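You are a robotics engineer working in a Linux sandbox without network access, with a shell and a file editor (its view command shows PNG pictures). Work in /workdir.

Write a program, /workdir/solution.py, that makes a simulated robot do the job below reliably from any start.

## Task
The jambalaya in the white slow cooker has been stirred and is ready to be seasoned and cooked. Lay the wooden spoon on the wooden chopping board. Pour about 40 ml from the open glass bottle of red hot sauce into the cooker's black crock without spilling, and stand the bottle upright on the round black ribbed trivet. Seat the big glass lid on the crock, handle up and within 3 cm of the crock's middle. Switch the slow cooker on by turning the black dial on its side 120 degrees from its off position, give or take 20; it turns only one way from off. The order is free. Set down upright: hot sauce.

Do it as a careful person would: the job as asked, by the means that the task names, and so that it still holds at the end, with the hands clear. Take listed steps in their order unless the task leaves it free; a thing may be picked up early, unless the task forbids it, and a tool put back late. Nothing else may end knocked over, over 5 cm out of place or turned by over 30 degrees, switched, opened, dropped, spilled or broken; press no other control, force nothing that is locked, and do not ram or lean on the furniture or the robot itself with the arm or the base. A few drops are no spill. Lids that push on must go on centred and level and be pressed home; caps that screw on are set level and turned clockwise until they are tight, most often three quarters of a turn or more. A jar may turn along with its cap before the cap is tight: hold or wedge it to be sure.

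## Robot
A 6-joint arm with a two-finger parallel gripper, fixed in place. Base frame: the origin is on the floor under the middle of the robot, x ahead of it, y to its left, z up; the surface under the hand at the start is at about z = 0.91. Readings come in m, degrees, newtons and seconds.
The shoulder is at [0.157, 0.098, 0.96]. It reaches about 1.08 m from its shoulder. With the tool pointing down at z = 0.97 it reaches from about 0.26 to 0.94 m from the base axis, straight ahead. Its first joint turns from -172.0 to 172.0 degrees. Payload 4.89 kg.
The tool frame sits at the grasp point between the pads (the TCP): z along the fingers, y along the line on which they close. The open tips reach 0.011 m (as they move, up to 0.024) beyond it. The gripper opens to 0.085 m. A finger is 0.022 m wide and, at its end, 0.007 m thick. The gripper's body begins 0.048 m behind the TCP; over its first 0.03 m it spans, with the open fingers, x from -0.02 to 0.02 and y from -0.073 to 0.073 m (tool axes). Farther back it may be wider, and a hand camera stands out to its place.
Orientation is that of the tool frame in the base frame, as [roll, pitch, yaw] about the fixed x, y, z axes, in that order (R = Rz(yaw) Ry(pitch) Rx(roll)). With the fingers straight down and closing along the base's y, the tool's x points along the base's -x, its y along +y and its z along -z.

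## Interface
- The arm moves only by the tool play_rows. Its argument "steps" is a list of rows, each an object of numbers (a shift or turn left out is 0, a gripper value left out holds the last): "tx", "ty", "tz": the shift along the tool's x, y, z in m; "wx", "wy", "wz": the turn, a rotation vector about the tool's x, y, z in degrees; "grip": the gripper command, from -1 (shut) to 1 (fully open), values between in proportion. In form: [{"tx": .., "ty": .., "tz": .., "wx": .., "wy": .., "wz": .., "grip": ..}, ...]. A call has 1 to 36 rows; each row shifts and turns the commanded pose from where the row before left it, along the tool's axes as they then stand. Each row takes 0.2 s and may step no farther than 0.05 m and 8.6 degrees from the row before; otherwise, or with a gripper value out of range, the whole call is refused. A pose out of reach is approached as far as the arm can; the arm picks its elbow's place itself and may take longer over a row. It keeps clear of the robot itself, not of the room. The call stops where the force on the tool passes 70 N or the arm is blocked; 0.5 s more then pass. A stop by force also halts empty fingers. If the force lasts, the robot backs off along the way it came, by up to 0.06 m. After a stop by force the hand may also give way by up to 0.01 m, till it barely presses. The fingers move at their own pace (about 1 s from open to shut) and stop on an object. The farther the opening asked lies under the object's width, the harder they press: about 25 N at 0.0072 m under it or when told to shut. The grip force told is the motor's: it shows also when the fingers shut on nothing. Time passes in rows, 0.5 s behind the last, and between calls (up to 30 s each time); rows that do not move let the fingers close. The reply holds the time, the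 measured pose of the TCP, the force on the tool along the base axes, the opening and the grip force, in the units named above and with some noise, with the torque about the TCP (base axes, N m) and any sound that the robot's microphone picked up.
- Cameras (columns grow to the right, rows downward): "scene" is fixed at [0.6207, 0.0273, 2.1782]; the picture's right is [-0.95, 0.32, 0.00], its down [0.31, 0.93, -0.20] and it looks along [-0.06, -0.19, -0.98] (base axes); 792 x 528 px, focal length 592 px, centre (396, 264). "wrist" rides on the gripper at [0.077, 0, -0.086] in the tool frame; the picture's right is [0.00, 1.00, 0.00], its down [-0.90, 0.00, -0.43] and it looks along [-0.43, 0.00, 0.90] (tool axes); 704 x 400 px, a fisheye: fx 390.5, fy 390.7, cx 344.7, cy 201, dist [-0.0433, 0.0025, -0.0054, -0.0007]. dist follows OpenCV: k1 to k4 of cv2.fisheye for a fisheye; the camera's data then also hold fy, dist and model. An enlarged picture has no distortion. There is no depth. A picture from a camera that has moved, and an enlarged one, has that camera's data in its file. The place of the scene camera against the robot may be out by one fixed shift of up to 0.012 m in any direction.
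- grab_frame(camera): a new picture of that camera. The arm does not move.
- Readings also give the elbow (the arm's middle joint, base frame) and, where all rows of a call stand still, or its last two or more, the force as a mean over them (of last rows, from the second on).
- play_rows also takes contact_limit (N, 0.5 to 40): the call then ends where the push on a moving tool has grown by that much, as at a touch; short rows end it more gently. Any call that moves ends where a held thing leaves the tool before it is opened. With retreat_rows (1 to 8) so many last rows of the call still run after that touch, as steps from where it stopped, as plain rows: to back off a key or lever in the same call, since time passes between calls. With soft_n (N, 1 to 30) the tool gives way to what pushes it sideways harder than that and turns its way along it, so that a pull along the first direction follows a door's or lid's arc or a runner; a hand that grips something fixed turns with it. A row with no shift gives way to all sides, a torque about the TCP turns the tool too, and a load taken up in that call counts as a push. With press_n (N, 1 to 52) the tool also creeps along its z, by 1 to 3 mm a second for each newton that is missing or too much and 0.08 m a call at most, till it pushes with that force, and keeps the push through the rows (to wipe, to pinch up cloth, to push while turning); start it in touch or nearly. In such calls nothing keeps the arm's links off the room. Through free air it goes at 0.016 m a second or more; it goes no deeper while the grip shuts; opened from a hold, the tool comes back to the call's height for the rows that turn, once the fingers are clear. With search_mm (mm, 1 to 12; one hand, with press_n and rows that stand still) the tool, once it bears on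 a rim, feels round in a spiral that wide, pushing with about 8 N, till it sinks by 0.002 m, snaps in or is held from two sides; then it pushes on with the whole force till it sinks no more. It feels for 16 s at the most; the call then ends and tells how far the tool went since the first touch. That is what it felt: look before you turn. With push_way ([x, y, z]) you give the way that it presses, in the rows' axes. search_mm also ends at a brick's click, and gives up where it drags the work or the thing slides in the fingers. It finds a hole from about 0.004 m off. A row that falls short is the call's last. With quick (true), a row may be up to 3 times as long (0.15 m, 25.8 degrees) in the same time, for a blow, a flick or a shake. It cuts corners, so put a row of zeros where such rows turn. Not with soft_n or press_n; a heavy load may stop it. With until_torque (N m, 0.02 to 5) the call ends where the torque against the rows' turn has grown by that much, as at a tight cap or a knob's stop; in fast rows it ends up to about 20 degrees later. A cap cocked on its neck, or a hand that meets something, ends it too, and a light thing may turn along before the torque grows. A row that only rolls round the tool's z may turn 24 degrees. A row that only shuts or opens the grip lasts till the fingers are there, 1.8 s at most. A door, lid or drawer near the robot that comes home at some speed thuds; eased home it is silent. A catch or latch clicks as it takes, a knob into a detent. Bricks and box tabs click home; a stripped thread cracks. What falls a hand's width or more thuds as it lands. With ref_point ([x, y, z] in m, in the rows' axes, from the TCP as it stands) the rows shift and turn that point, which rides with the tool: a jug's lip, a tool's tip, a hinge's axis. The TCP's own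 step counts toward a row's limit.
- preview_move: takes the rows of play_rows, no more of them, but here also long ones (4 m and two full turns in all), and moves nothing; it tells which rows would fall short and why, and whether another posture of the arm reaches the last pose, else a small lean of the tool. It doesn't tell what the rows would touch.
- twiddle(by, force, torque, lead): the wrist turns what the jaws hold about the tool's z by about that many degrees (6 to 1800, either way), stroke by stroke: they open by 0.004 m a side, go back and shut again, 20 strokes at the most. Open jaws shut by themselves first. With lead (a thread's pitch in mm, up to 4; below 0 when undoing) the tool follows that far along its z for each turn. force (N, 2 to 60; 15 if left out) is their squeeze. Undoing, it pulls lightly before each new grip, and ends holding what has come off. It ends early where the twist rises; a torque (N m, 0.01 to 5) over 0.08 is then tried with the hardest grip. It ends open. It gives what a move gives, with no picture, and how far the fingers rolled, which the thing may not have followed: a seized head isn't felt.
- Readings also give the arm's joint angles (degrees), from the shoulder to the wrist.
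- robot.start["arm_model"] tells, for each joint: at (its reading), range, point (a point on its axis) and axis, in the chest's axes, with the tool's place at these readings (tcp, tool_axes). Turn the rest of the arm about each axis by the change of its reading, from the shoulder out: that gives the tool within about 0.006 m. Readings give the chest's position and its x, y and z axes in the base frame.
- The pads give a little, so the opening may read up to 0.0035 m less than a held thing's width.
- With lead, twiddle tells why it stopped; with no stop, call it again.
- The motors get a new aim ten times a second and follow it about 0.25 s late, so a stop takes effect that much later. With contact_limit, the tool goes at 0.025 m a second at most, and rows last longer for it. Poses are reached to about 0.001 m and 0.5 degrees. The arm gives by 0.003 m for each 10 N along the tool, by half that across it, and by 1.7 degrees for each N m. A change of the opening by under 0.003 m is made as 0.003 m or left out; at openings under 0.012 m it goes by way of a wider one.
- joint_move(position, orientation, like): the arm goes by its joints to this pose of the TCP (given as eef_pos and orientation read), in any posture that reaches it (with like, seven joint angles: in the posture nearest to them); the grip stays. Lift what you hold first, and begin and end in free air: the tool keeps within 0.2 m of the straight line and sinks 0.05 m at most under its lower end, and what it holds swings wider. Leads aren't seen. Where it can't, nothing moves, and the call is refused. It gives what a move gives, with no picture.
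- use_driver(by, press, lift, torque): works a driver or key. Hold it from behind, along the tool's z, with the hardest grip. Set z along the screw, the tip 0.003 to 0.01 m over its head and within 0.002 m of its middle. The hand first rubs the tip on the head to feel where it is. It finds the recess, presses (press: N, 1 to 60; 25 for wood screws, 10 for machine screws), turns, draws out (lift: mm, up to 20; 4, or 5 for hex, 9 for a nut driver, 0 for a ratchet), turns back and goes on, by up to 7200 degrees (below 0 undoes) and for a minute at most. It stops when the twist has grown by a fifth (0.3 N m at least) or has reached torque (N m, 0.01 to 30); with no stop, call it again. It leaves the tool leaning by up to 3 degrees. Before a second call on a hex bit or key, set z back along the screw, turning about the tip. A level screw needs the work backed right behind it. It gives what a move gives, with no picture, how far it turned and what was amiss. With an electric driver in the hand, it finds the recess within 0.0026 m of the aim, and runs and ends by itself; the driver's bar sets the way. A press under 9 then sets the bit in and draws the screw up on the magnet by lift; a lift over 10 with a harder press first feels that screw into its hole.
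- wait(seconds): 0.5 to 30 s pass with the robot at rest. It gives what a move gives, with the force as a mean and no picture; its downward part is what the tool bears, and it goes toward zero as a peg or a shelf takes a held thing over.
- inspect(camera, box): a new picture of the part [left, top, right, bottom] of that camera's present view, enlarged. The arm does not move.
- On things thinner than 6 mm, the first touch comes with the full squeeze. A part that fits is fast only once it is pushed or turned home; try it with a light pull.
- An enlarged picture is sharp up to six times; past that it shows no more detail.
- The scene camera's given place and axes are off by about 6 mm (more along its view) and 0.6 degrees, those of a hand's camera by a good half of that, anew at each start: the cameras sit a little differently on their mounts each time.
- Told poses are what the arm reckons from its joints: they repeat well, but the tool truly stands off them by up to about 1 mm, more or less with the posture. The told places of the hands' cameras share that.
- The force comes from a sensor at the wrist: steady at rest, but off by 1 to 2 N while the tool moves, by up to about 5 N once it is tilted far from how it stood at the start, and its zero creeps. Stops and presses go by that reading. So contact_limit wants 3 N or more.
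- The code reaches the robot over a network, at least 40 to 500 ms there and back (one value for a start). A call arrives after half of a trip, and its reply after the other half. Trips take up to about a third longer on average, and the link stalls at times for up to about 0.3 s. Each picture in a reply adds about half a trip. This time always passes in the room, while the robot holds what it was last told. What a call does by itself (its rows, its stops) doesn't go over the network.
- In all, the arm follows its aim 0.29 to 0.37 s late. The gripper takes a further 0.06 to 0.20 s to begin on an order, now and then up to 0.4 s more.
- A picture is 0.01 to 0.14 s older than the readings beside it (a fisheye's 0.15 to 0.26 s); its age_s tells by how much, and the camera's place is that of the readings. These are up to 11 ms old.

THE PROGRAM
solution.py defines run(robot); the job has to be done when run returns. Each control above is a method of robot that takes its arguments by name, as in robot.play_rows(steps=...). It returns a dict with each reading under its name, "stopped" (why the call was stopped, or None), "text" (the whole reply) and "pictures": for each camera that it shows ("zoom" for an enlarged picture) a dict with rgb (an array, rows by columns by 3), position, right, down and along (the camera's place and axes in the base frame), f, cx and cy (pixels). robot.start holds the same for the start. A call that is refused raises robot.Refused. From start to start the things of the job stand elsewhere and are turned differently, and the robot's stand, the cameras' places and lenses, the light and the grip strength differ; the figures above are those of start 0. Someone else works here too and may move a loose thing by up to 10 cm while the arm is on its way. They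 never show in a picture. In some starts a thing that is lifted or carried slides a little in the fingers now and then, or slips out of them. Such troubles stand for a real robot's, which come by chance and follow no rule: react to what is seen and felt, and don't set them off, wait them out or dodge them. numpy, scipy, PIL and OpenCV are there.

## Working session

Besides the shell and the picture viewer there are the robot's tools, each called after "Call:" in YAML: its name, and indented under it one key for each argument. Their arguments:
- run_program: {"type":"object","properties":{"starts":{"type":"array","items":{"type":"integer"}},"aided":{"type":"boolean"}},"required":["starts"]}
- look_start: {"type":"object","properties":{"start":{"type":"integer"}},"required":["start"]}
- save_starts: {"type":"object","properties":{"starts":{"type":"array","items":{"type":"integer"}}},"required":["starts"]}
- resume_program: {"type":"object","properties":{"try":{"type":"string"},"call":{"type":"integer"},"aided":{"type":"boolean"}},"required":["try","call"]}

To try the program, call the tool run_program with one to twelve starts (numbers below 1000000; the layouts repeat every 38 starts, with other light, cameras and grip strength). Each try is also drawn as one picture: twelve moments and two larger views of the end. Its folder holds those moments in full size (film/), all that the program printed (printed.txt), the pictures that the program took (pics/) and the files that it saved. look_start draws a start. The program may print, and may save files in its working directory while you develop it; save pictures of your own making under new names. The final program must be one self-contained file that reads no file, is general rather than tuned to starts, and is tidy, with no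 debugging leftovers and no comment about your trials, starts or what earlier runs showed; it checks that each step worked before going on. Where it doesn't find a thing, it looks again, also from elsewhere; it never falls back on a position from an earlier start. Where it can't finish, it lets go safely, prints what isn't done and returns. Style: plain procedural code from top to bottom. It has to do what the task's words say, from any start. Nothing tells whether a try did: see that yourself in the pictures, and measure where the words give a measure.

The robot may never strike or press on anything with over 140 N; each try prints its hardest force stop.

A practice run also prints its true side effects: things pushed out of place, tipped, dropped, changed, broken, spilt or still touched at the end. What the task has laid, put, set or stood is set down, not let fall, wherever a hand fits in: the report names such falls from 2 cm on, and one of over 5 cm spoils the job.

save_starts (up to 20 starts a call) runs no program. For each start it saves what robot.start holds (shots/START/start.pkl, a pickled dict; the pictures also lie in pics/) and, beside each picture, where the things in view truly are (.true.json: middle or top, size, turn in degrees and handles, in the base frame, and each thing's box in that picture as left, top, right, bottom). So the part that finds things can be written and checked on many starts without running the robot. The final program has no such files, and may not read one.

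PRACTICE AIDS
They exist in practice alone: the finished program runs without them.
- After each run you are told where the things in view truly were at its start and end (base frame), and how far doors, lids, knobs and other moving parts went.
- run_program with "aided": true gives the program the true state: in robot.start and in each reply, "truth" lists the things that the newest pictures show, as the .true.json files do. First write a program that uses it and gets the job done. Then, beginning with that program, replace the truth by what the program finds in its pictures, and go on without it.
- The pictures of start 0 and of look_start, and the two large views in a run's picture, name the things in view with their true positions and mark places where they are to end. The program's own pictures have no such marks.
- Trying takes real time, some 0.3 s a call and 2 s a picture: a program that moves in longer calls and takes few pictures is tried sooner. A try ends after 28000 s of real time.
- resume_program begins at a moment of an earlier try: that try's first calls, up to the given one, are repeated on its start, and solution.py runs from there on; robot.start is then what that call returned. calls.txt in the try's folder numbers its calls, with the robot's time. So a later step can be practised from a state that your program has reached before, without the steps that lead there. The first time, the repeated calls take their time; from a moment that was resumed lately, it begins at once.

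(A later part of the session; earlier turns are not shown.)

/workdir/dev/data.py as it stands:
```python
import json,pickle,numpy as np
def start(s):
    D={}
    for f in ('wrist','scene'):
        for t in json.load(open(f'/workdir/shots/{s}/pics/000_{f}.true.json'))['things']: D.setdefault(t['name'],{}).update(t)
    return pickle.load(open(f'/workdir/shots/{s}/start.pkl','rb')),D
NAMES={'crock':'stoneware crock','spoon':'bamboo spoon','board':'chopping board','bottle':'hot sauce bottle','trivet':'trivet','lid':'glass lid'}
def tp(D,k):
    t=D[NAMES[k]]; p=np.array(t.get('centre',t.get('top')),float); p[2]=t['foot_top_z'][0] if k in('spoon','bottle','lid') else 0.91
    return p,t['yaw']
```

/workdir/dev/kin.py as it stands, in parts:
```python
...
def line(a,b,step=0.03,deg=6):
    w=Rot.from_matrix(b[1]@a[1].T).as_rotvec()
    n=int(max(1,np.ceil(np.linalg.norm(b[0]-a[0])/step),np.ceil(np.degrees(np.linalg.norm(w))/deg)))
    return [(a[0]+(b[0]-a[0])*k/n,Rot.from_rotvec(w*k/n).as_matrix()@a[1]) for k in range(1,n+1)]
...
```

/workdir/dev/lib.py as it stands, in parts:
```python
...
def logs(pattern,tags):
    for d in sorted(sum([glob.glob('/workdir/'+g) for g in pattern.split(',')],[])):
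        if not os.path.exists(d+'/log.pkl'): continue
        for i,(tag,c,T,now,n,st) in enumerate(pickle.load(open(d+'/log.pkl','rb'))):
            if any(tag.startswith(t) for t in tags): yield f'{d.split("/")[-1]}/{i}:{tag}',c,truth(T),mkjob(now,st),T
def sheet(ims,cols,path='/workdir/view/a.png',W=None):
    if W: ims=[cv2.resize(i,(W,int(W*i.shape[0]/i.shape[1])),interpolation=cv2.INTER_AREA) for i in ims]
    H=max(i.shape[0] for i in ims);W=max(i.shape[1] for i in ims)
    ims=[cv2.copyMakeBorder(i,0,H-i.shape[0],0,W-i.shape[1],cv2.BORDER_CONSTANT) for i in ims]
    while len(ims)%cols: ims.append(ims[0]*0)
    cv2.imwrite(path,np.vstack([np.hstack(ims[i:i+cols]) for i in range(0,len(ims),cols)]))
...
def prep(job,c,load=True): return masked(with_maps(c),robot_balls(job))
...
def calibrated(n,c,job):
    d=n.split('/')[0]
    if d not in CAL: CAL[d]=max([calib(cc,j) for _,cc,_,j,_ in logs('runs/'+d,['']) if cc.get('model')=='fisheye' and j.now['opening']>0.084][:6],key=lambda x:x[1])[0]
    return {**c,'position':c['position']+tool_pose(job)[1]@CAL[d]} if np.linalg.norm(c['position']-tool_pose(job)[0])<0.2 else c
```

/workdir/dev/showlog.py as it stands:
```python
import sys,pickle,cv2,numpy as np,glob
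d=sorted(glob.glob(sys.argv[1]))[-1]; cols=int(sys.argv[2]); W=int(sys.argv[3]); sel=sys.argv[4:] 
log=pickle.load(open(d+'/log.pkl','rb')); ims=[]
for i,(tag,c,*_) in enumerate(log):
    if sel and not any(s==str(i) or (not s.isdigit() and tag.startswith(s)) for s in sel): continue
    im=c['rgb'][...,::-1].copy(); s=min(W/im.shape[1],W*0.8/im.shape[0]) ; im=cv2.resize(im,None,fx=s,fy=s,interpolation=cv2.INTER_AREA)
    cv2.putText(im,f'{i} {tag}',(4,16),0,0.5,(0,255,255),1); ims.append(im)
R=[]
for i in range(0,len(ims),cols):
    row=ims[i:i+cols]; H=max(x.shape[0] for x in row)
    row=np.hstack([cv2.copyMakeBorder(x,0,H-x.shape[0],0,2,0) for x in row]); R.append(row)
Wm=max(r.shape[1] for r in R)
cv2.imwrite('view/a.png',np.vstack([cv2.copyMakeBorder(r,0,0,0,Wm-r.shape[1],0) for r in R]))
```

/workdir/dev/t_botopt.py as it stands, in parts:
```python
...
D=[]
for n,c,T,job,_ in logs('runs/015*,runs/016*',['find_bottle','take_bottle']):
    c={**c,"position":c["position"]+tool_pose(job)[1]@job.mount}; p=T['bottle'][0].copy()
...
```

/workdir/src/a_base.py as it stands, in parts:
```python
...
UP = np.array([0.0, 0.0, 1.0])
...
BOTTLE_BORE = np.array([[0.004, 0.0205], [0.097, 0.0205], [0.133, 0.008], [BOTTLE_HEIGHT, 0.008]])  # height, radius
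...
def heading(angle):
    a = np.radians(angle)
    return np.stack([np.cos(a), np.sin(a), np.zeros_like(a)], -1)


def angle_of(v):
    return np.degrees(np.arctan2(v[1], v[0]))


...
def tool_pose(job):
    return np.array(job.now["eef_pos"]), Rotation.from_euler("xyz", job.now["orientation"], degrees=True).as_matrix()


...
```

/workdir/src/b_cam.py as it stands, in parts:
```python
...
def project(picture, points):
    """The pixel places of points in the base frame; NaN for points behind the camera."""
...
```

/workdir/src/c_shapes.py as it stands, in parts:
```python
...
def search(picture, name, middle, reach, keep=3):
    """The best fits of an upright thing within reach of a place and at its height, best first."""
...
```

```bash
cd /workdir && cat runs/019_start15/printed.txt
```

```text
4 spot crock (hold None) off 0.006 0.70 0.70 0.70 seen 0.99 err along 1.8 side 2.3 yaw -5.1
7 spot spoon (hold None) off 0.018 0.89 0.58 0.51 seen 1.00 err along 3.5 side 2.3 yaw -0.3
10 spot spoon (hold None) off 0.003 0.89 0.64 0.62 seen 1.00 err along 6.0 side 1.6 yaw -0.2
14 spot spoon (hold None) off 0.002 0.82 0.67 0.64 seen 0.79 err along 7.5 side 1.8 yaw -0.6
17 spot spoon (hold None) off 0.017 0.71 0.62 0.60 seen 0.62 err along -11.4 side 1.1 yaw -1.2
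the spoon is no longer where it was
20 spot crock (hold None) off 0.0 0.69 0.69 0.69 seen 0.98 err along 2.0 side 2.4 yaw -8.8
23 spot spoon (hold None) off 0.015 0.81 0.53 0.47 seen 1.00 err along 3.2 side 2.2 yaw -0.5
26 spot spoon (hold None) off 0.001 0.89 0.64 0.62 seen 1.00 err along 3.1 side 1.5 yaw -0.7
30 spot spoon (hold None) off 0.005 0.82 0.67 0.64 seen 0.79 err along 7.7 side 1.1 yaw -0.5
33 spot spoon (hold None) off 0.015 0.71 0.63 0.61 seen 0.62 err along -11.7 side 0.8 yaw -0.5
37 took spoon width 0.0256 force 40.1 mount [ 0.509  0.714 -0.691] 0.55
41 spot board (hold spoon) off 0.014 0.59 0.59 0.38 seen 0.75 err along 16.2 side -4.9 yaw 3.0
   .. call 42 lower<put<lay_spoon tcp [ 0.516 -0.576  0.945] stopped in row 16: the force on the tool changed by as much as was ask [0.0, 0.3, 0.4] 0.0256
46 put t= 84.4
49 spot spoon (hold None) off 0.011 0.71 0.50 0.43 seen 1.00 err along -7.7 side 0.8 yaw -2.0
49 spot board (hold None) off 0.026 0.63 0.36 0.29 seen 0.77 err along -10.8 side 2.6 yaw 2.7
52 spot bottle (hold None) off 0.002 0.77 0.15 0.05 seen 1.00 err along -0.7 side 2.0
55 spot bottle (hold None) off 0.001 0.67 0.32 0.18 seen 1.00 err along 0.7 side 2.4
59 spot bottle (hold None) off 0.0 0.68 0.31 0.17 seen 1.00 err along 0.4 side 2.1
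62 spot bottle (hold None) off 0.002 0.64 0.44 0.11 seen 0.85 err along -1.3 side 1.9
66 took bottle width 0.0455 force 38.8 mount [1.346 0.596 0.369] 0.58
69 spot crock (hold bottle) off 0.008 0.67 0.65 0.60 seen 0.88 err along -5.8 side 4.3 yaw -2.4
      tip 63.5
74 sauce 129.8 tilt 63.5 true tilt 63
      tip 85.1
      tip 72.9
80 sauce 104.1 tilt 72.8 true tilt 73
      tip 86.3
      tip 75.7
86 sauce 96.5 tilt 75.9 true tilt 76
      tip 86.9
      tip 76.8
92 sauce 92.3 tilt 77.0 true tilt 77
      tip 0.0
96 spot trivet (hold bottle) off 0.014 0.71 0.70 0.70 seen 1.00 err along 13.0 side 2.3
100 spot trivet (hold bottle) off 0.006 0.53 0.15 0.13 seen 0.33 err along 6.7 side 1.9
   .. call 100 lower<put<season tcp [ 0.481 -0.113  1.011] stopped in row 10: the force on the tool changed by as much as was ask [-1.2, 0.8, 3.9] 0.0452
104 put t= 214.0
107 spot bottle (hold None) off 0.004 0.58 0.06 -0.00 seen 1.00 err along -3.2 side -0.0
107 spot trivet (hold None) off 0.013 0.69 0.67 0.66 seen 1.00 err along 0.2 side 3.1
110 spot lid (hold None) off 0.003 0.57 0.38 0.17 seen 1.00 err along 3.8 side 5.2
   handle 10 true 171.0
113 spot lid (hold None) off 0.006 0.65 0.20 0.19 seen 0.93 err along 0.8 side 5.3
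117 spot lid (hold None) off 0.001 0.63 0.23 0.15 seen 0.92 err along 1.3 side 5.3
120 spot lid (hold None) off 0.002 0.57 0.26 0.18 seen 0.92 err along 2.7 side 5.0
   !! call 122 t=243.8 play_rows set_opening<take<cover lid MOVED [0.455 0.218 0.949] -> [0.455 0.223 0.949] yaw -9.0 10.0 tilt 0 held False False tcp [0.455 0.224 0.977] [0.455 0.224 0.977] dist 0.028 0.029
124 took lid width 0.0124 force 39.7 mount [ 1.271  1.323 -1.138] 0.67
128 spot crock (hold lid) off 0.017 0.52 0.52 0.37 seen 0.77 err along 18.6 side 7.7 yaw 12.3
   .. call 129 lower<put<cover tcp [ 0.814 -0.187  1.175] stopped in row 17: the force on the tool changed by as much as was ask [-0.2, -1.3, -4.6] 0.0124
133 put t= 275.1
136 spot crock (hold None) off 0.019 0.63 0.63 0.62 seen 0.99 err along -1.5 side 2.4 yaw 3.9
136 spot lid (hold None) off 0.008 0.52 0.21 0.17 seen 1.00 err along 6.5 side 4.9
the lid is not seated
139 spot crock (hold None) off 0.002 0.62 0.61 0.61 seen 0.98 err along -3.4 side 2.4 yaw 1.6
139 spot lid (hold None) off 0.0 0.54 0.15 0.14 seen 1.00 err along 6.5 side 4.8
142 spot lid (hold None) off 0.0 0.47 0.16 0.14 seen 1.00 err along 6.0 side 5.4
145 spot lid (hold None) off None 0.31 0.21 0.18 seen 0.82 err along 24.0 side 13.9
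the lid is no longer where it was
148 spot crock (hold None) off 0.001 0.63 0.63 0.52 seen 0.99 err along -1.9 side 3.7 yaw -3.4
148 spot lid (hold None) off 0.004 0.43 0.18 0.14 seen 1.00 err along 4.0 side 1.4
151 spot lid (hold None) off 0.002 0.43 0.15 0.13 seen 1.00 err along 3.8 side 3.7
154 spot lid (hold None) off None 0.32 0.30 0.20 seen 0.85 err along 24.7 side 14.2
the lid is no longer where it was
157 spot crock (hold None) off 0.006 0.64 0.64 0.52 seen 0.99 err along 1.3 side 1.7 yaw -5.0
157 spot lid (hold None) off 0.009 0.52 0.23 0.16 seen 1.00 err along 5.6 side 6.9
160 spot lid (hold None) off None 0.40 0.17 0.16 seen 1.00 err along 4.6 side 8.6
165 spot lid (hold None) off None 0.24 0.22 0.20 seen 1.00 err along -174.5 side 441.6
168 spot lid (hold None) off None 0.34 0.28 0.27 seen 0.95 err along 36.9 side 108.9
171 spot lid (hold None) off None 0.33 0.30 0.25 seen 1.00 err along 17.4 side 109.8
174 spot lid (hold None) off None 0.25 0.22 0.19 seen 1.00 err along -24.9 side -0.1
177 spot lid (hold None) off None 0.33 0.29 0.27 seen 1.00 err along -3.4 side -325.4
180 spot lid (hold None) off None 0.27 0.26 0.24 seen 0.99 err along -126.6 side -80.6
183 spot lid (hold None) off None 0.24 0.20 0.18 seen 1.00 err along 263.0 side -291.5
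186 spot lid (hold None) off None 0.15 0.14 0.14 seen 1.00 err along 305.9 side -461.6
189 spot lid (hold None) off None 0.39 0.21 0.19 seen 0.90 err along 99.1 side 760.1
192 spot lid (hold None) off None 0.22 0.18 0.16 seen 1.00 err along 239.5 side 1012.1
195 spot lid (hold None) off None 0.25 0.24 0.24 seen 1.00 err along -233.2 side -174.8
198 spot lid (hold None) off None 0.26 0.19 0.15 seen 1.00 err along -136.0 side -261.9
201 spot lid (hold None) off None 0.14 0.13 0.12 seen 0.93 err along 257.2 side -443.1
205 spot lid (hold None) off None 0.12 0.12 0.12 seen 1.00 err along 500.1 side 299.0
the arm did not get through (out of reach)
210 spot crock (hold None) off 0.005 0.66 0.66 0.65 seen 0.98 err along -1.1 side 3.3 yaw 1.6
210 spot lid (hold None) off 0.006 0.52 0.15 0.13 seen 1.00 err along 4.5 side 3.6
213 spot lid (hold None) off 0.002 0.50 0.16 0.15 seen 1.00 err along 6.0 side 4.2
216 spot lid (hold None) off None 0.31 0.30 0.16 seen 0.84 err along 25.2 side 14.7
the lid is no longer where it was
219 spot crock (hold None) off 0.001 0.64 0.64 0.51 seen 0.99 err along -2.5 side 1.2 yaw -1.6
219 spot lid (hold None) off 0.024 0.43 0.23 0.16 seen 1.00 err along -8.1 side -15.2
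222 spot crock (hold None) off 0.002 0.62 0.62 0.62 seen 0.99 err along 0.4 side 2.8 yaw -6.6
      dial reach (30, 10)
   pointer -6.0 true 0.0
the arm has no room there
234 spot crock (hold None) off 0.004 0.61 0.61 0.61 seen 0.99 err along -3.6 side 2.3 yaw 0.9
      dial reach (30, 10)
   pointer -6.0 true 0.0
the arm has no room there
246 spot crock (hold None) off 0.001 0.62 0.62 0.44 seen 0.99 err along -1.3 side 3.4 yaw -2.0
      dial reach (30, 10)
   pointer -6.0 true 0.0
the arm has no room there
260 spot crock (hold None) off 0.011 0.63 0.63 0.62 seen 0.99 err along 1.5 side 3.8 yaw -7.6
      dial reach (30, 10)
   pointer -6.0 true 0.0
      dial reach (30, 10)
   .. call 274 heard click
   .. call 282 heard click
      dial reach (30, 10)
   pointer 122.0 true 119.8
Done, with 37 ml poured.
```

```bash
cd /workdir && head -75 runs/019_start16/printed.txt; echo ------; head -90 runs/019_start14/printed.txt
```

```text
4 spot crock (hold None) off 0.021 0.72 0.72 0.65 seen 0.95 err along 0.8 side 0.5 yaw -8.4
7 spot spoon (hold None) off 0.022 0.87 0.61 0.52 seen 0.97 err along -0.9 side -0.5 yaw -0.0
10 spot spoon (hold None) off 0.003 0.90 0.65 0.60 seen 1.00 err along 2.4 side 0.5 yaw -0.1
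14 spot spoon (hold None) off 0.004 0.82 0.67 0.63 seen 0.79 err along 6.0 side 0.6 yaw -0.4
17 spot spoon (hold None) off 0.004 0.73 0.67 0.60 seen 0.62 err along 6.4 side 1.0 yaw -0.2
21 took spoon width 0.0256 force 28.9 mount [-2.718  0.223  2.718] 0.75
24 spot board (hold spoon) off 0.041 0.60 0.59 0.44 seen 0.63 err along -5.7 side 5.1 yaw 3.0
   .. call 25 lower<put<lay_spoon tcp [ 0.457 -0.516  0.945] stopped in row 16: the force on the tool changed by as much as was ask [0.6, -0.2, 0.2] 0.0256
29 put t= 64.4
32 spot spoon (hold None) off 0.0 0.72 0.48 0.45 seen 1.00 err along 2.4 side -2.2 yaw 0.4
32 spot board (hold None) off 0.012 0.63 0.62 0.36 seen 0.80 err along 8.5 side -1.1 yaw 3.2
35 spot bottle (hold None) off 0.023 0.92 0.09 0.07 seen 1.00 err along 1.1 side -0.8
38 spot bottle (hold None) off 0.001 0.74 0.32 0.23 seen 1.00 err along 0.0 side -0.1
42 spot bottle (hold None) off 0.001 0.74 0.36 0.36 seen 1.00 err along -1.2 side -0.1
45 spot bottle (hold None) off 0.001 0.61 0.37 0.19 seen 0.81 err along -1.2 side -0.7
49 took bottle width 0.0452 force 27.3 mount [-2.718  0.223  2.718] 0.75
   !! call 49 t=107.6 travel<find<pour<season bottle SLID in hand [ 0.004 -0.     0.001] tilt 28 foot [1.228, 1.42]
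52 spot crock (hold bottle) off 0.011 0.59 0.59 0.57 seen 0.94 err along -1.0 side 10.3 yaw 28.1
      tip 63.5
57 sauce 94.7 tilt 63.5 true tilt 64
      tip 74.9
61 sauce 97.9 tilt 74.7 true tilt 75
      tip 88.3
      tip 79.3
67 sauce 66.7 tilt 79.0 true tilt 79
      tip 89.0
      tip 80.6
73 sauce 67.8 tilt 80.9 true tilt 81
      tip 89.9
      tip 82.1
79 sauce 56.3 tilt 82.3 true tilt 83
      tip 0.0
83 spot trivet (hold bottle) off 0.029 0.68 0.67 0.25 seen 0.98 err along 8.8 side -1.0
   !! call 83 t=200.3 travel<put<season bottle SLID in hand [0.004 0.001 0.002] tilt 5 foot [0.974, 1.162]
87 spot trivet (hold bottle) off 0.003 0.46 0.15 0.07 seen 0.28 err along 11.7 side 0.2
   .. call 87 lower<put<season tcp [ 0.379 -0.064  1.024] stopped in row 7: the force on the tool changed by as much as was aske [-0.6, -1.3, 1.9] 0.0444
   !! call 88 t=208.8 play_rows set_opening<let_go<put<season bottle MOVED [ 0.381 -0.061  1.021] -> [ 0.387 -0.054  1.019] yaw 94.0 94.0 tilt 0 held True False tcp [ 0.379 -0.064  1.024] [ 0.379 -0.064  1.024] dist 0.004 0.004
91 put t= 212.9
94 spot bottle (hold None) off 0.009 0.80 0.80 0.05 seen 1.00 err along -0.1 side -1.7
94 spot trivet (hold None) off 0.006 0.71 0.70 0.25 seen 1.00 err along 2.7 side -0.9
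97 spot lid (hold None) off 0.022 0.60 0.45 0.18 seen 1.00 err along 6.5 side 0.1
   handle 2 true 8.0
100 spot lid (hold None) off 0.006 0.64 0.20 0.17 seen 0.91 err along -1.7 side 0.3
104 spot lid (hold None) off 0.004 0.64 0.21 0.18 seen 0.92 err along 0.4 side 3.3
107 spot lid (hold None) off 0.004 0.62 0.22 0.19 seen 0.91 err along 0.0 side 4.3
111 took lid width 0.0124 force 28.4 mount [-2.718  0.223  2.718] 0.75
   !! call 111 t=255.8 travel<find<cover lid SLID in hand [0.093 0.029 0.22 ] tilt 0 foot [0.91, 0.988]
   .. call 111 heard thud
   .. call 111 travel<find<cover tcp [0.529 0.072 1.214] stopped in row 17: the held thing left the tool; the commanded pose is [0.0, -1.0, -1.3] 0.0
the lid slipped
118 spot lid (hold None) off 0.107 0.64 0.18 0.17 seen 0.93 err along 5.2 side 2.5
121 spot lid (hold None) off 0.006 0.46 0.31 0.22 seen 1.00 err along -1.4 side -1.4
   handle 12 true 179.0
124 spot lid (hold None) off 0.002 0.63 0.20 0.15 seen 0.92 err along 0.0 side 1.5
128 spot lid (hold None) off 0.002 0.58 0.20 0.17 seen 0.91 err along -0.5 side 3.8
131 spot lid (hold None) off 0.003 0.56 0.23 0.20 seen 0.91 err along -0.2 side 4.7
135 took lid width 0.0124 force 28.4 mount [-2.45  -0.247  2.247] 0.76
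   !! call 135 t=314.6 travel<find<cover lid SLID in hand [0.003 0.    0.009] tilt 2 foot [1.222, 1.31]
138 spot crock (hold lid) off 0.008 0.52 0.50 0.31 seen 0.67 err along 8.2 side 2.5 yaw 4.0
   !! call 139 t=325.7 lower<put<cover lid SLID in hand [0.002 0.    0.003] tilt 0 foot [1.097, 1.176]
   .. call 139 lower<put<cover tcp [ 0.751 -0.151  1.175] stopped in row 15: the force on the tool changed by as much as was ask [0.6, -1.2, -3.1] 0.0124
143 put t= 332.5
146 spot crock (hold None) off 0.004 0.74 0.74 0.74 seen 0.98 err along 4.0 side -1.1 yaw 5.7
146 spot lid (hold None) off 0.004 0.98 0.20 0.18 seen 1.00 err along 3.0 side -0.3
149 spot crock (hold None) off 0.001 0.75 0.75 0.75 seen 0.98 err along 3.1 side -0.4 yaw -2.7
      dial reach (30, 0)
   pointer -6.0 true 0.0
      dial reach (30, 0)
   .. call 163 heard click
   .. call 171 heard click
      dial reach (30, 0)
   pointer 120.0 true 119.9
Done, with 42 ml poured.
------
4 spot crock (hold None) off 0.01 0.73 0.72 0.72 seen 0.99 err along -1.3 side -1.3 yaw -1.2
7 spot spoon (hold None) off 0.018 0.86 0.62 0.50 seen 1.00 err along 0.6 side -0.9 yaw -0.1
10 spot spoon (hold None) off 0.001 0.86 0.68 0.61 seen 0.92 err along 1.1 side -0.6 yaw -0.0
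14 spot spoon (hold None) off 0.004 0.82 0.65 0.63 seen 0.79 err along 5.4 side 0.1 yaw 0.1
17 spot spoon (hold None) off 0.004 0.68 0.60 0.54 seen 0.57 err along 5.2 side 0.7 yaw 0.5
21 took spoon width 0.0256 force 36.5 mount [-2.406 -1.57  -2.79 ] 0.58
25 spot board (hold spoon) off 0.006 0.43 0.30 0.24 seen 0.65 err along 7.2 side -7.8 yaw 2.5
   .. call 26 lower<put<lay_spoon tcp [ 0.507 -0.629  0.945] stopped in row 17: the force on the tool changed by as much as was ask [-0.4, -0.9, 1.1] 0.0252
30 put t= 66.5
33 spot spoon (hold None) off 0.015 0.67 0.49 0.44 seen 1.00 err along -14.0 side -1.0 yaw -2.5
33 spot board (hold None) off 0.002 0.55 0.32 0.28 seen 0.78 err along 8.3 side 1.1 yaw 3.0
36 spot bottle (hold None) off 0.007 0.73 0.33 0.21 seen 1.00 err along -1.7 side 0.2
39 spot bottle (hold None) off 0.002 0.74 0.32 0.32 seen 1.00 err along -0.3 side 1.9
43 spot bottle (hold None) off 0.001 0.75 0.36 0.36 seen 1.00 err along -1.3 side 1.6
46 spot bottle (hold None) off 0.003 0.63 0.40 0.40 seen 0.81 err along -2.8 side 1.2
   .. call 49 take<season tcp [ 0.387 -0.387  1.058] stopped in row 12: the held thing left the tool; the commanded pose is [-0.8, 2.5, 1.7] 0.0276
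the bottle slipped
   .. call 50 lower<put_back tcp [ 0.387 -0.387  1.058] stopped in row 2: the force on the tool changed by as much as was aske [-0.3, 2.6, 3.6] 0.0224
57 spot bottle (hold None) off 0.001 0.72 0.36 0.22 seen 1.00 err along -1.9 side 0.9
60 spot bottle (hold None) off 0.002 0.76 0.33 0.31 seen 1.00 err along -1.1 side 2.2
64 spot bottle (hold None) off 0.0 0.76 0.38 0.34 seen 1.00 err along -1.5 side 2.2
67 spot bottle (hold None) off 0.001 0.64 0.53 0.37 seen 0.81 err along -2.2 side 2.7
71 took bottle width 0.0449 force 35.8 mount [-2.045 -1.505 -2.9  ] 0.71
   !! call 71 t=142.5 travel<find<pour<season bottle SLID in hand [0.003 0.001 0.002] tilt 26 foot [1.227, 1.42]
74 spot crock (hold bottle) off 0.001 0.69 0.68 0.60 seen 0.93 err along -1.0 side -2.6 yaw -3.5
      tip 63.5
79 sauce 114.7 tilt 63.3 true tilt 64
      tip 68.9
83 sauce 101.7 tilt 68.9 true tilt 69
      tip 73.2
87 sauce 103.4 tilt 73.4 true tilt 74
      tip 87.7
   !! call 89 t=181.6 tip<gauge<pour<season bottle SLID in hand [ 0.003 -0.    -0.003] tilt 78 foot [1.147, 1.247]
      tip 78.3
93 sauce 82.2 tilt 78.4 true tilt 78
      tip 89.3
      tip 81.1
99 sauce 67.1 tilt 81.3 true tilt 81
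      tip 89.7
      tip 81.7
105 sauce 65.6 tilt 81.8 true tilt 82
      tip 80.2
109 sauce 64.8 tilt 80.4 true tilt 80
   !! call 109 t=227.2 tip<pour<season bottle SLID in hand [ 0.004 -0.001  0.001] tilt 5 foot [1.205, 1.393]
      tip 0.0
113 spot trivet (hold bottle) off 0.012 0.76 0.76 0.76 seen 1.00 err along -0.2 side 1.8
   !! call 113 t=242.4 travel<put<season bottle SLID in hand [ 0.005 -0.001  0.001] tilt 7 foot [0.968, 1.158]
117 spot trivet (hold bottle) off 0.006 0.49 0.23 0.17 seen 0.32 err along 5.5 side 2.0
   .. call 117 lower<put<season tcp [ 0.494 -0.212  1.028] stopped in row 6: the force on the tool changed by as much as was aske [-0.3, 2.3, 2.3] 0.0439
   !! call 118 t=250.3 play_rows set_opening<let_go<put<season bottle MOVED [ 0.494 -0.214  1.021] -> [ 0.503 -0.208  1.019] yaw 80.0 79.0 tilt 0 held True False tcp [ 0.494 -0.212  1.028] [ 0.494 -0.212  1.028] dist 0.007 0.007
121 put t= 254.3
124 spot bottle (hold None) off 0.002 0.63 0.06 0.00 seen 1.00 err along -3.1 side 0.5
124 spot trivet (hold None) off 0.001 0.71 0.70 0.70 seen 1.00 err along -1.3 side 1.2
127 spot lid (hold None) off 0.011 0.66 0.17 0.16 seen 1.00 err along -2.4 side 0.1
   handle 88 true 91.0
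130 spot lid (hold None) off 0.005 0.68 0.17 0.14 seen 0.92 err along 0.7 side 3.8
134 spot lid (hold None) off 0.002 0.70 0.19 0.16 seen 0.92 err along 1.8 side 2.3
137 spot lid (hold None) off 0.002 0.71 0.22 0.20 seen 0.91 err along 1.2 side 2.3
   .. call 140 take<cover tcp [0.463 0.11  1.033] stopped in row 10: the held thing left the tool; the commanded pose is [-0.7, 0.8, 0.0] 0.0
the lid slipped
147 spot lid (hold None) off 0.001 0.66 0.18 0.15 seen 1.00 err along -3.7 side 0.2
   handle 88 true 88.0
150 spot lid (hold None) off 0.004 0.67 0.17 0.15 seen 0.92 err along 0.1 side 1.4
154 spot lid (hold None) off 0.001 0.68 0.18 0.17 seen 0.92 err along 0.8 side 1.8
157 spot lid (hold None) off 0.001 0.72 0.22 0.20 seen 0.91 err along 0.8 side 2.3
161 took lid width 0.0123 force 37.3 mount [-0.9   -1.282 -3.528] 0.73
   !! call 161 t=329.4 travel<find<cover lid SLID in hand [0.001 0.001 0.004] tilt 0 foot [1.216, 1.296]
165 spot crock (hold lid) off 0.002 0.53 0.53 0.47 seen 0.72 err along -1.8 side 1.6 yaw 14.1
   .. call 166 lower<put<cover tcp [ 0.8   -0.251  1.167] stopped in row 18: the force on the tool changed by as much as was ask [-0.4, 0.4, -1.6] 0.0123
170 put t= 349.7
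173 spot crock (hold None) off 0.001 0.68 0.68 0.67 seen 0.99 err along -2.8 side -1.1 yaw -3.2
173 spot lid (hold None) off 0.001 0.94 0.16 0.15 seen 1.00 err along -0.8 side -0.7
176 spot crock (hold None) off 0.001 0.68 0.68 0.68 seen 0.98 err along -2.0 side -1.5 yaw -2.8
      dial reach (30, 10)
   pointer -8.0 true 0.0
      dial reach (30, 10)
   .. call 190 heard click
   .. call 198 heard click
      dial reach (30, 10)
   pointer 122.0 true 119.8
Done, with 39 ml poured.
```

View /workdir/runs/019_start15/film.png

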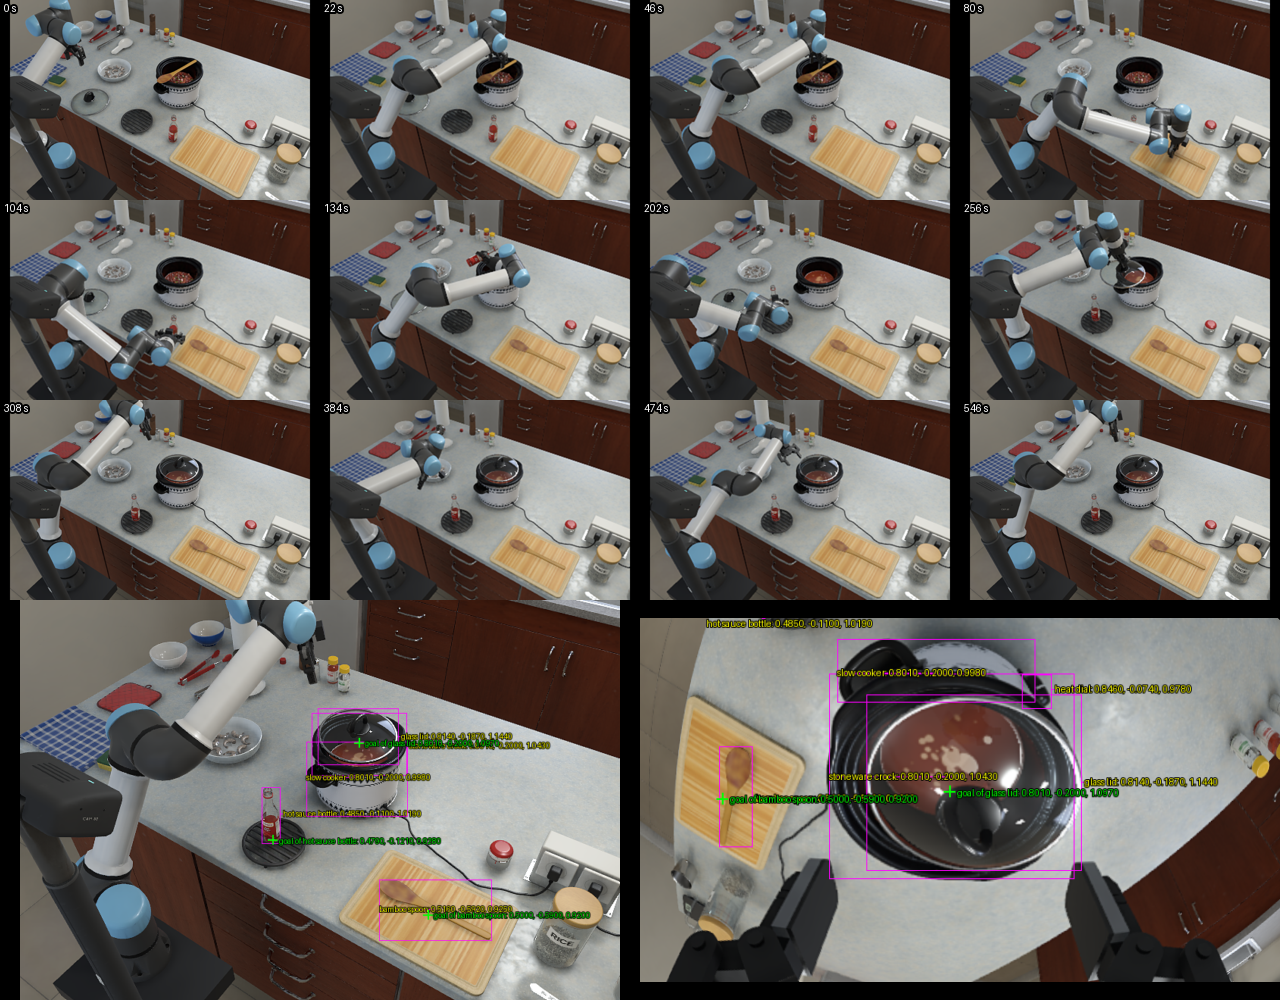

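```bash
cd /workdir/dev && cat > t_level.py <<'E'
from lib import *
ims=[]
hs=np.linspace(0.004,0.183,1800); cum=np.cumsum(np.pi*np.interp(hs,*BOTTLE_BORE.T)**2)*(hs[1]-hs[0])*1e6
last=None
for n,c,T,job,TT in logs(sys.argv[1],['spot_bottle','find_bottle']):
    c={**c,"position":c["position"]+tool_pose(job)[1]@job.mount}; p=T['bottle'][0]
    f=search(prep(job,c),'bottle',p,0.03)[0]; p=f.place
    a=angle_of(c['position']-p); az=np.linspace(-80,80,200); vs=np.linspace(145,45,400); h=np.interp(vs,cum,hs)
    pts=p+np.interp(h,*BOTTLE_BORE.T)[:,None,None]*heading(a+az)[None]+h[:,None,None]*UP
    uv=project(c,pts).astype(np.float32); im=cv2.remap(c['rgb'][...,::-1].copy(),uv[...,0],uv[...,1],cv2.INTER_CUBIC)
    im=np.clip(im*1.4,0,255).astype(np.uint8)
    for v in range(50,145,10): y=int((145-v)*4); cv2.line(im,(90,y),(110,y),(0,255,0)); cv2.putText(im,str(v),(112,y+4),0,0.4,(0,255,0))
    cv2.putText(im,n.split('start')[1][:12],(2,14),0,0.5,(0,255,255),1); ims.append(im)
sheet(ims,7)
E
python t_level.py 'runs/019*'; cp ../view/a.png ../view/b.png; cd ..; python - <<'E'
import pickle
for i,(tag,c,*r) in enumerate(pickle.load(open('runs/019_start15/log.pkl','rb'))): print(i,tag,r[2],end=' | ')
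E
```

```text
0 start_:scene 0 | 1 start_:wrist 0 | 2 find_crock:wrist 3 | 3 find_spoon:wrist 6 | 4 confirm_spoon:wrist 9 | 5 confirm_spoon:wrist 13 | 6 confirm_spoon:wrist 16 | 7 find_crock:wrist 19 | 8 find_spoon:wrist 22 | 9 confirm_spoon:wrist 25 | 10 confirm_spoon:wrist 29 | 11 confirm_spoon:wrist 32 | 12 find_board+spoon:wrist 40 | 13 find_spoon:wrist 48 | 14 find_bottle:wrist 51 | 15 confirm_bottle:wrist 54 | 16 confirm_bottle:wrist 58 | 17 confirm_bottle:wrist 61 | 18 find_crock+bottle:wrist 68 | 19 sauce_left_+bottle:zoom 73 | 20 sauce_left_+bottle:zoom 79 | 21 sauce_left_+bottle:zoom 85 | 22 sauce_left_+bottle:zoom 91 | 23 find_trivet+bottle:wrist 95 | 24 put_+bottle:wrist 99 | 25 find_bottle:wrist 106 | 26 find_lid:wrist 109 | 27 confirm_lid:wrist 112 | 28 confirm_lid:wrist 116 | 29 confirm_lid:wrist 119 | 30 find_crock+lid:wrist 127 | 31 find_crock:wrist 135 | 32 find_crock:wrist 138 | 33 find_lid:wrist 141 | 34 confirm_lid:wrist 144 | 35 find_crock:wrist 147 | 36 find_lid:wrist 150 | 37 confirm_lid:wrist 153 | 38 find_crock:wrist 156 | 39 find_lid:wrist 159 | 40 guesses_lid:scene 161 | 41 find_lid:wrist 164 | 42 find_lid:wrist 167 | 43 find_lid:wrist 170 | 44 find_lid:wrist 173 | 45 find_lid:wrist 176 | 46 find_lid:wrist 179 | 47 find_lid:wrist 182 | 48 find_lid:wrist 185 | 49 find_lid:wrist 188 | 50 find_lid:wrist 191 | 51 find_lid:wrist 194 | 52 find_lid:wrist 197 | 53 find_lid:wrist 200 | 54 find_lid:wrist 204 | 55 find_crock:wrist 209 | 56 find_lid:wrist 212 | 57 confirm_lid:wrist 215 | 58 find_crock:wrist 218 | 59 find_crock:wrist 221 | 60 find_dial_:wrist 224 | 61 read_dial_:wrist 227 | 62 find_crock:wrist 233 | 63 find_dial_:wrist 236 | 64 read_dial_:wrist 239 | 65 find_crock:wrist 245 | 66 find_dial_:wrist 248 | 67 read_dial_:wrist 251 | 68 guesses_crock:scene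 256 | 69 find_crock:wrist 259 | 70 find_dial_:wrist 262 | 71 read_dial_:wrist 265 | 72 read_dial_:wrist 288 | 
```

View /workdir/view/b.png

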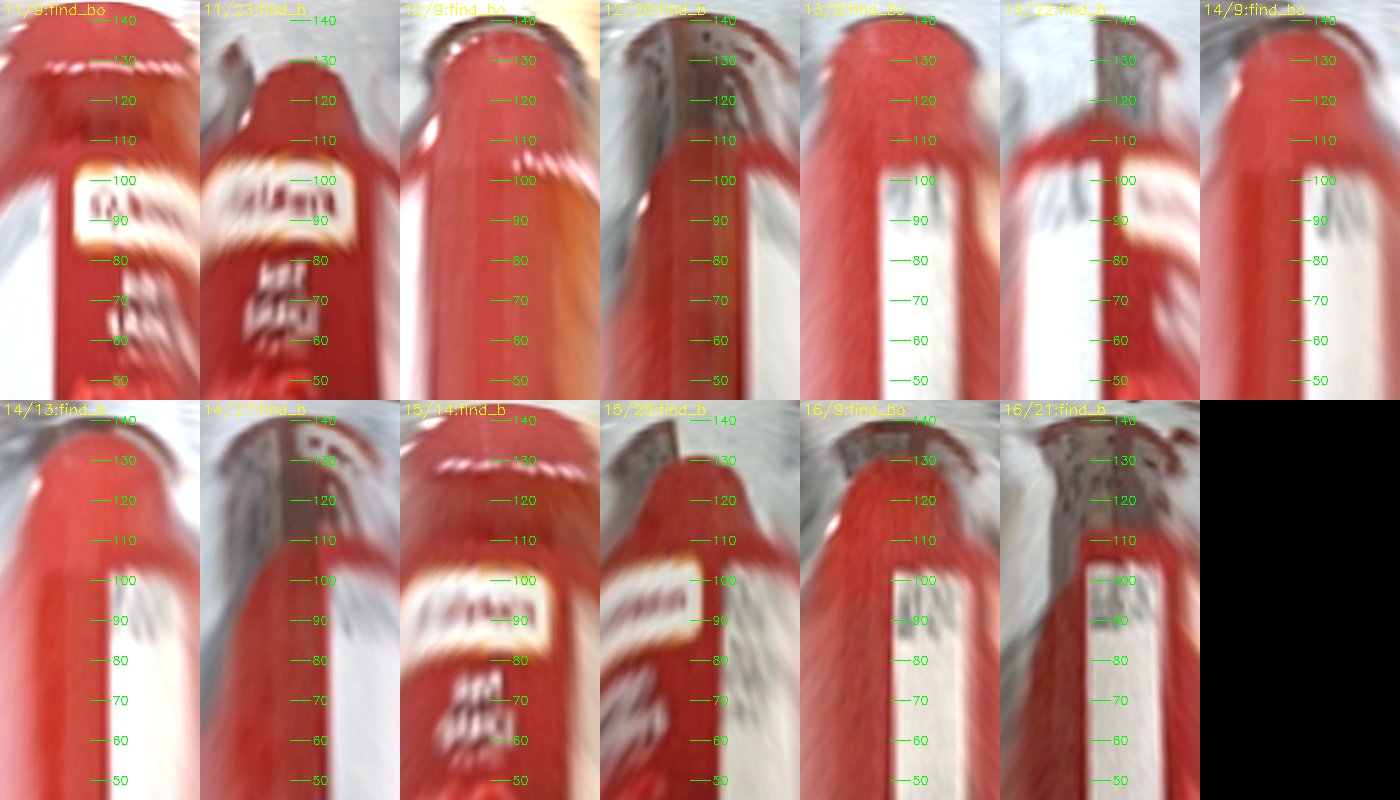

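```bash
cd /workdir; python dev/showlog.py 'runs/019_start15' 2 704 24 30 31 33 34 58
```

```text
(no output)
```

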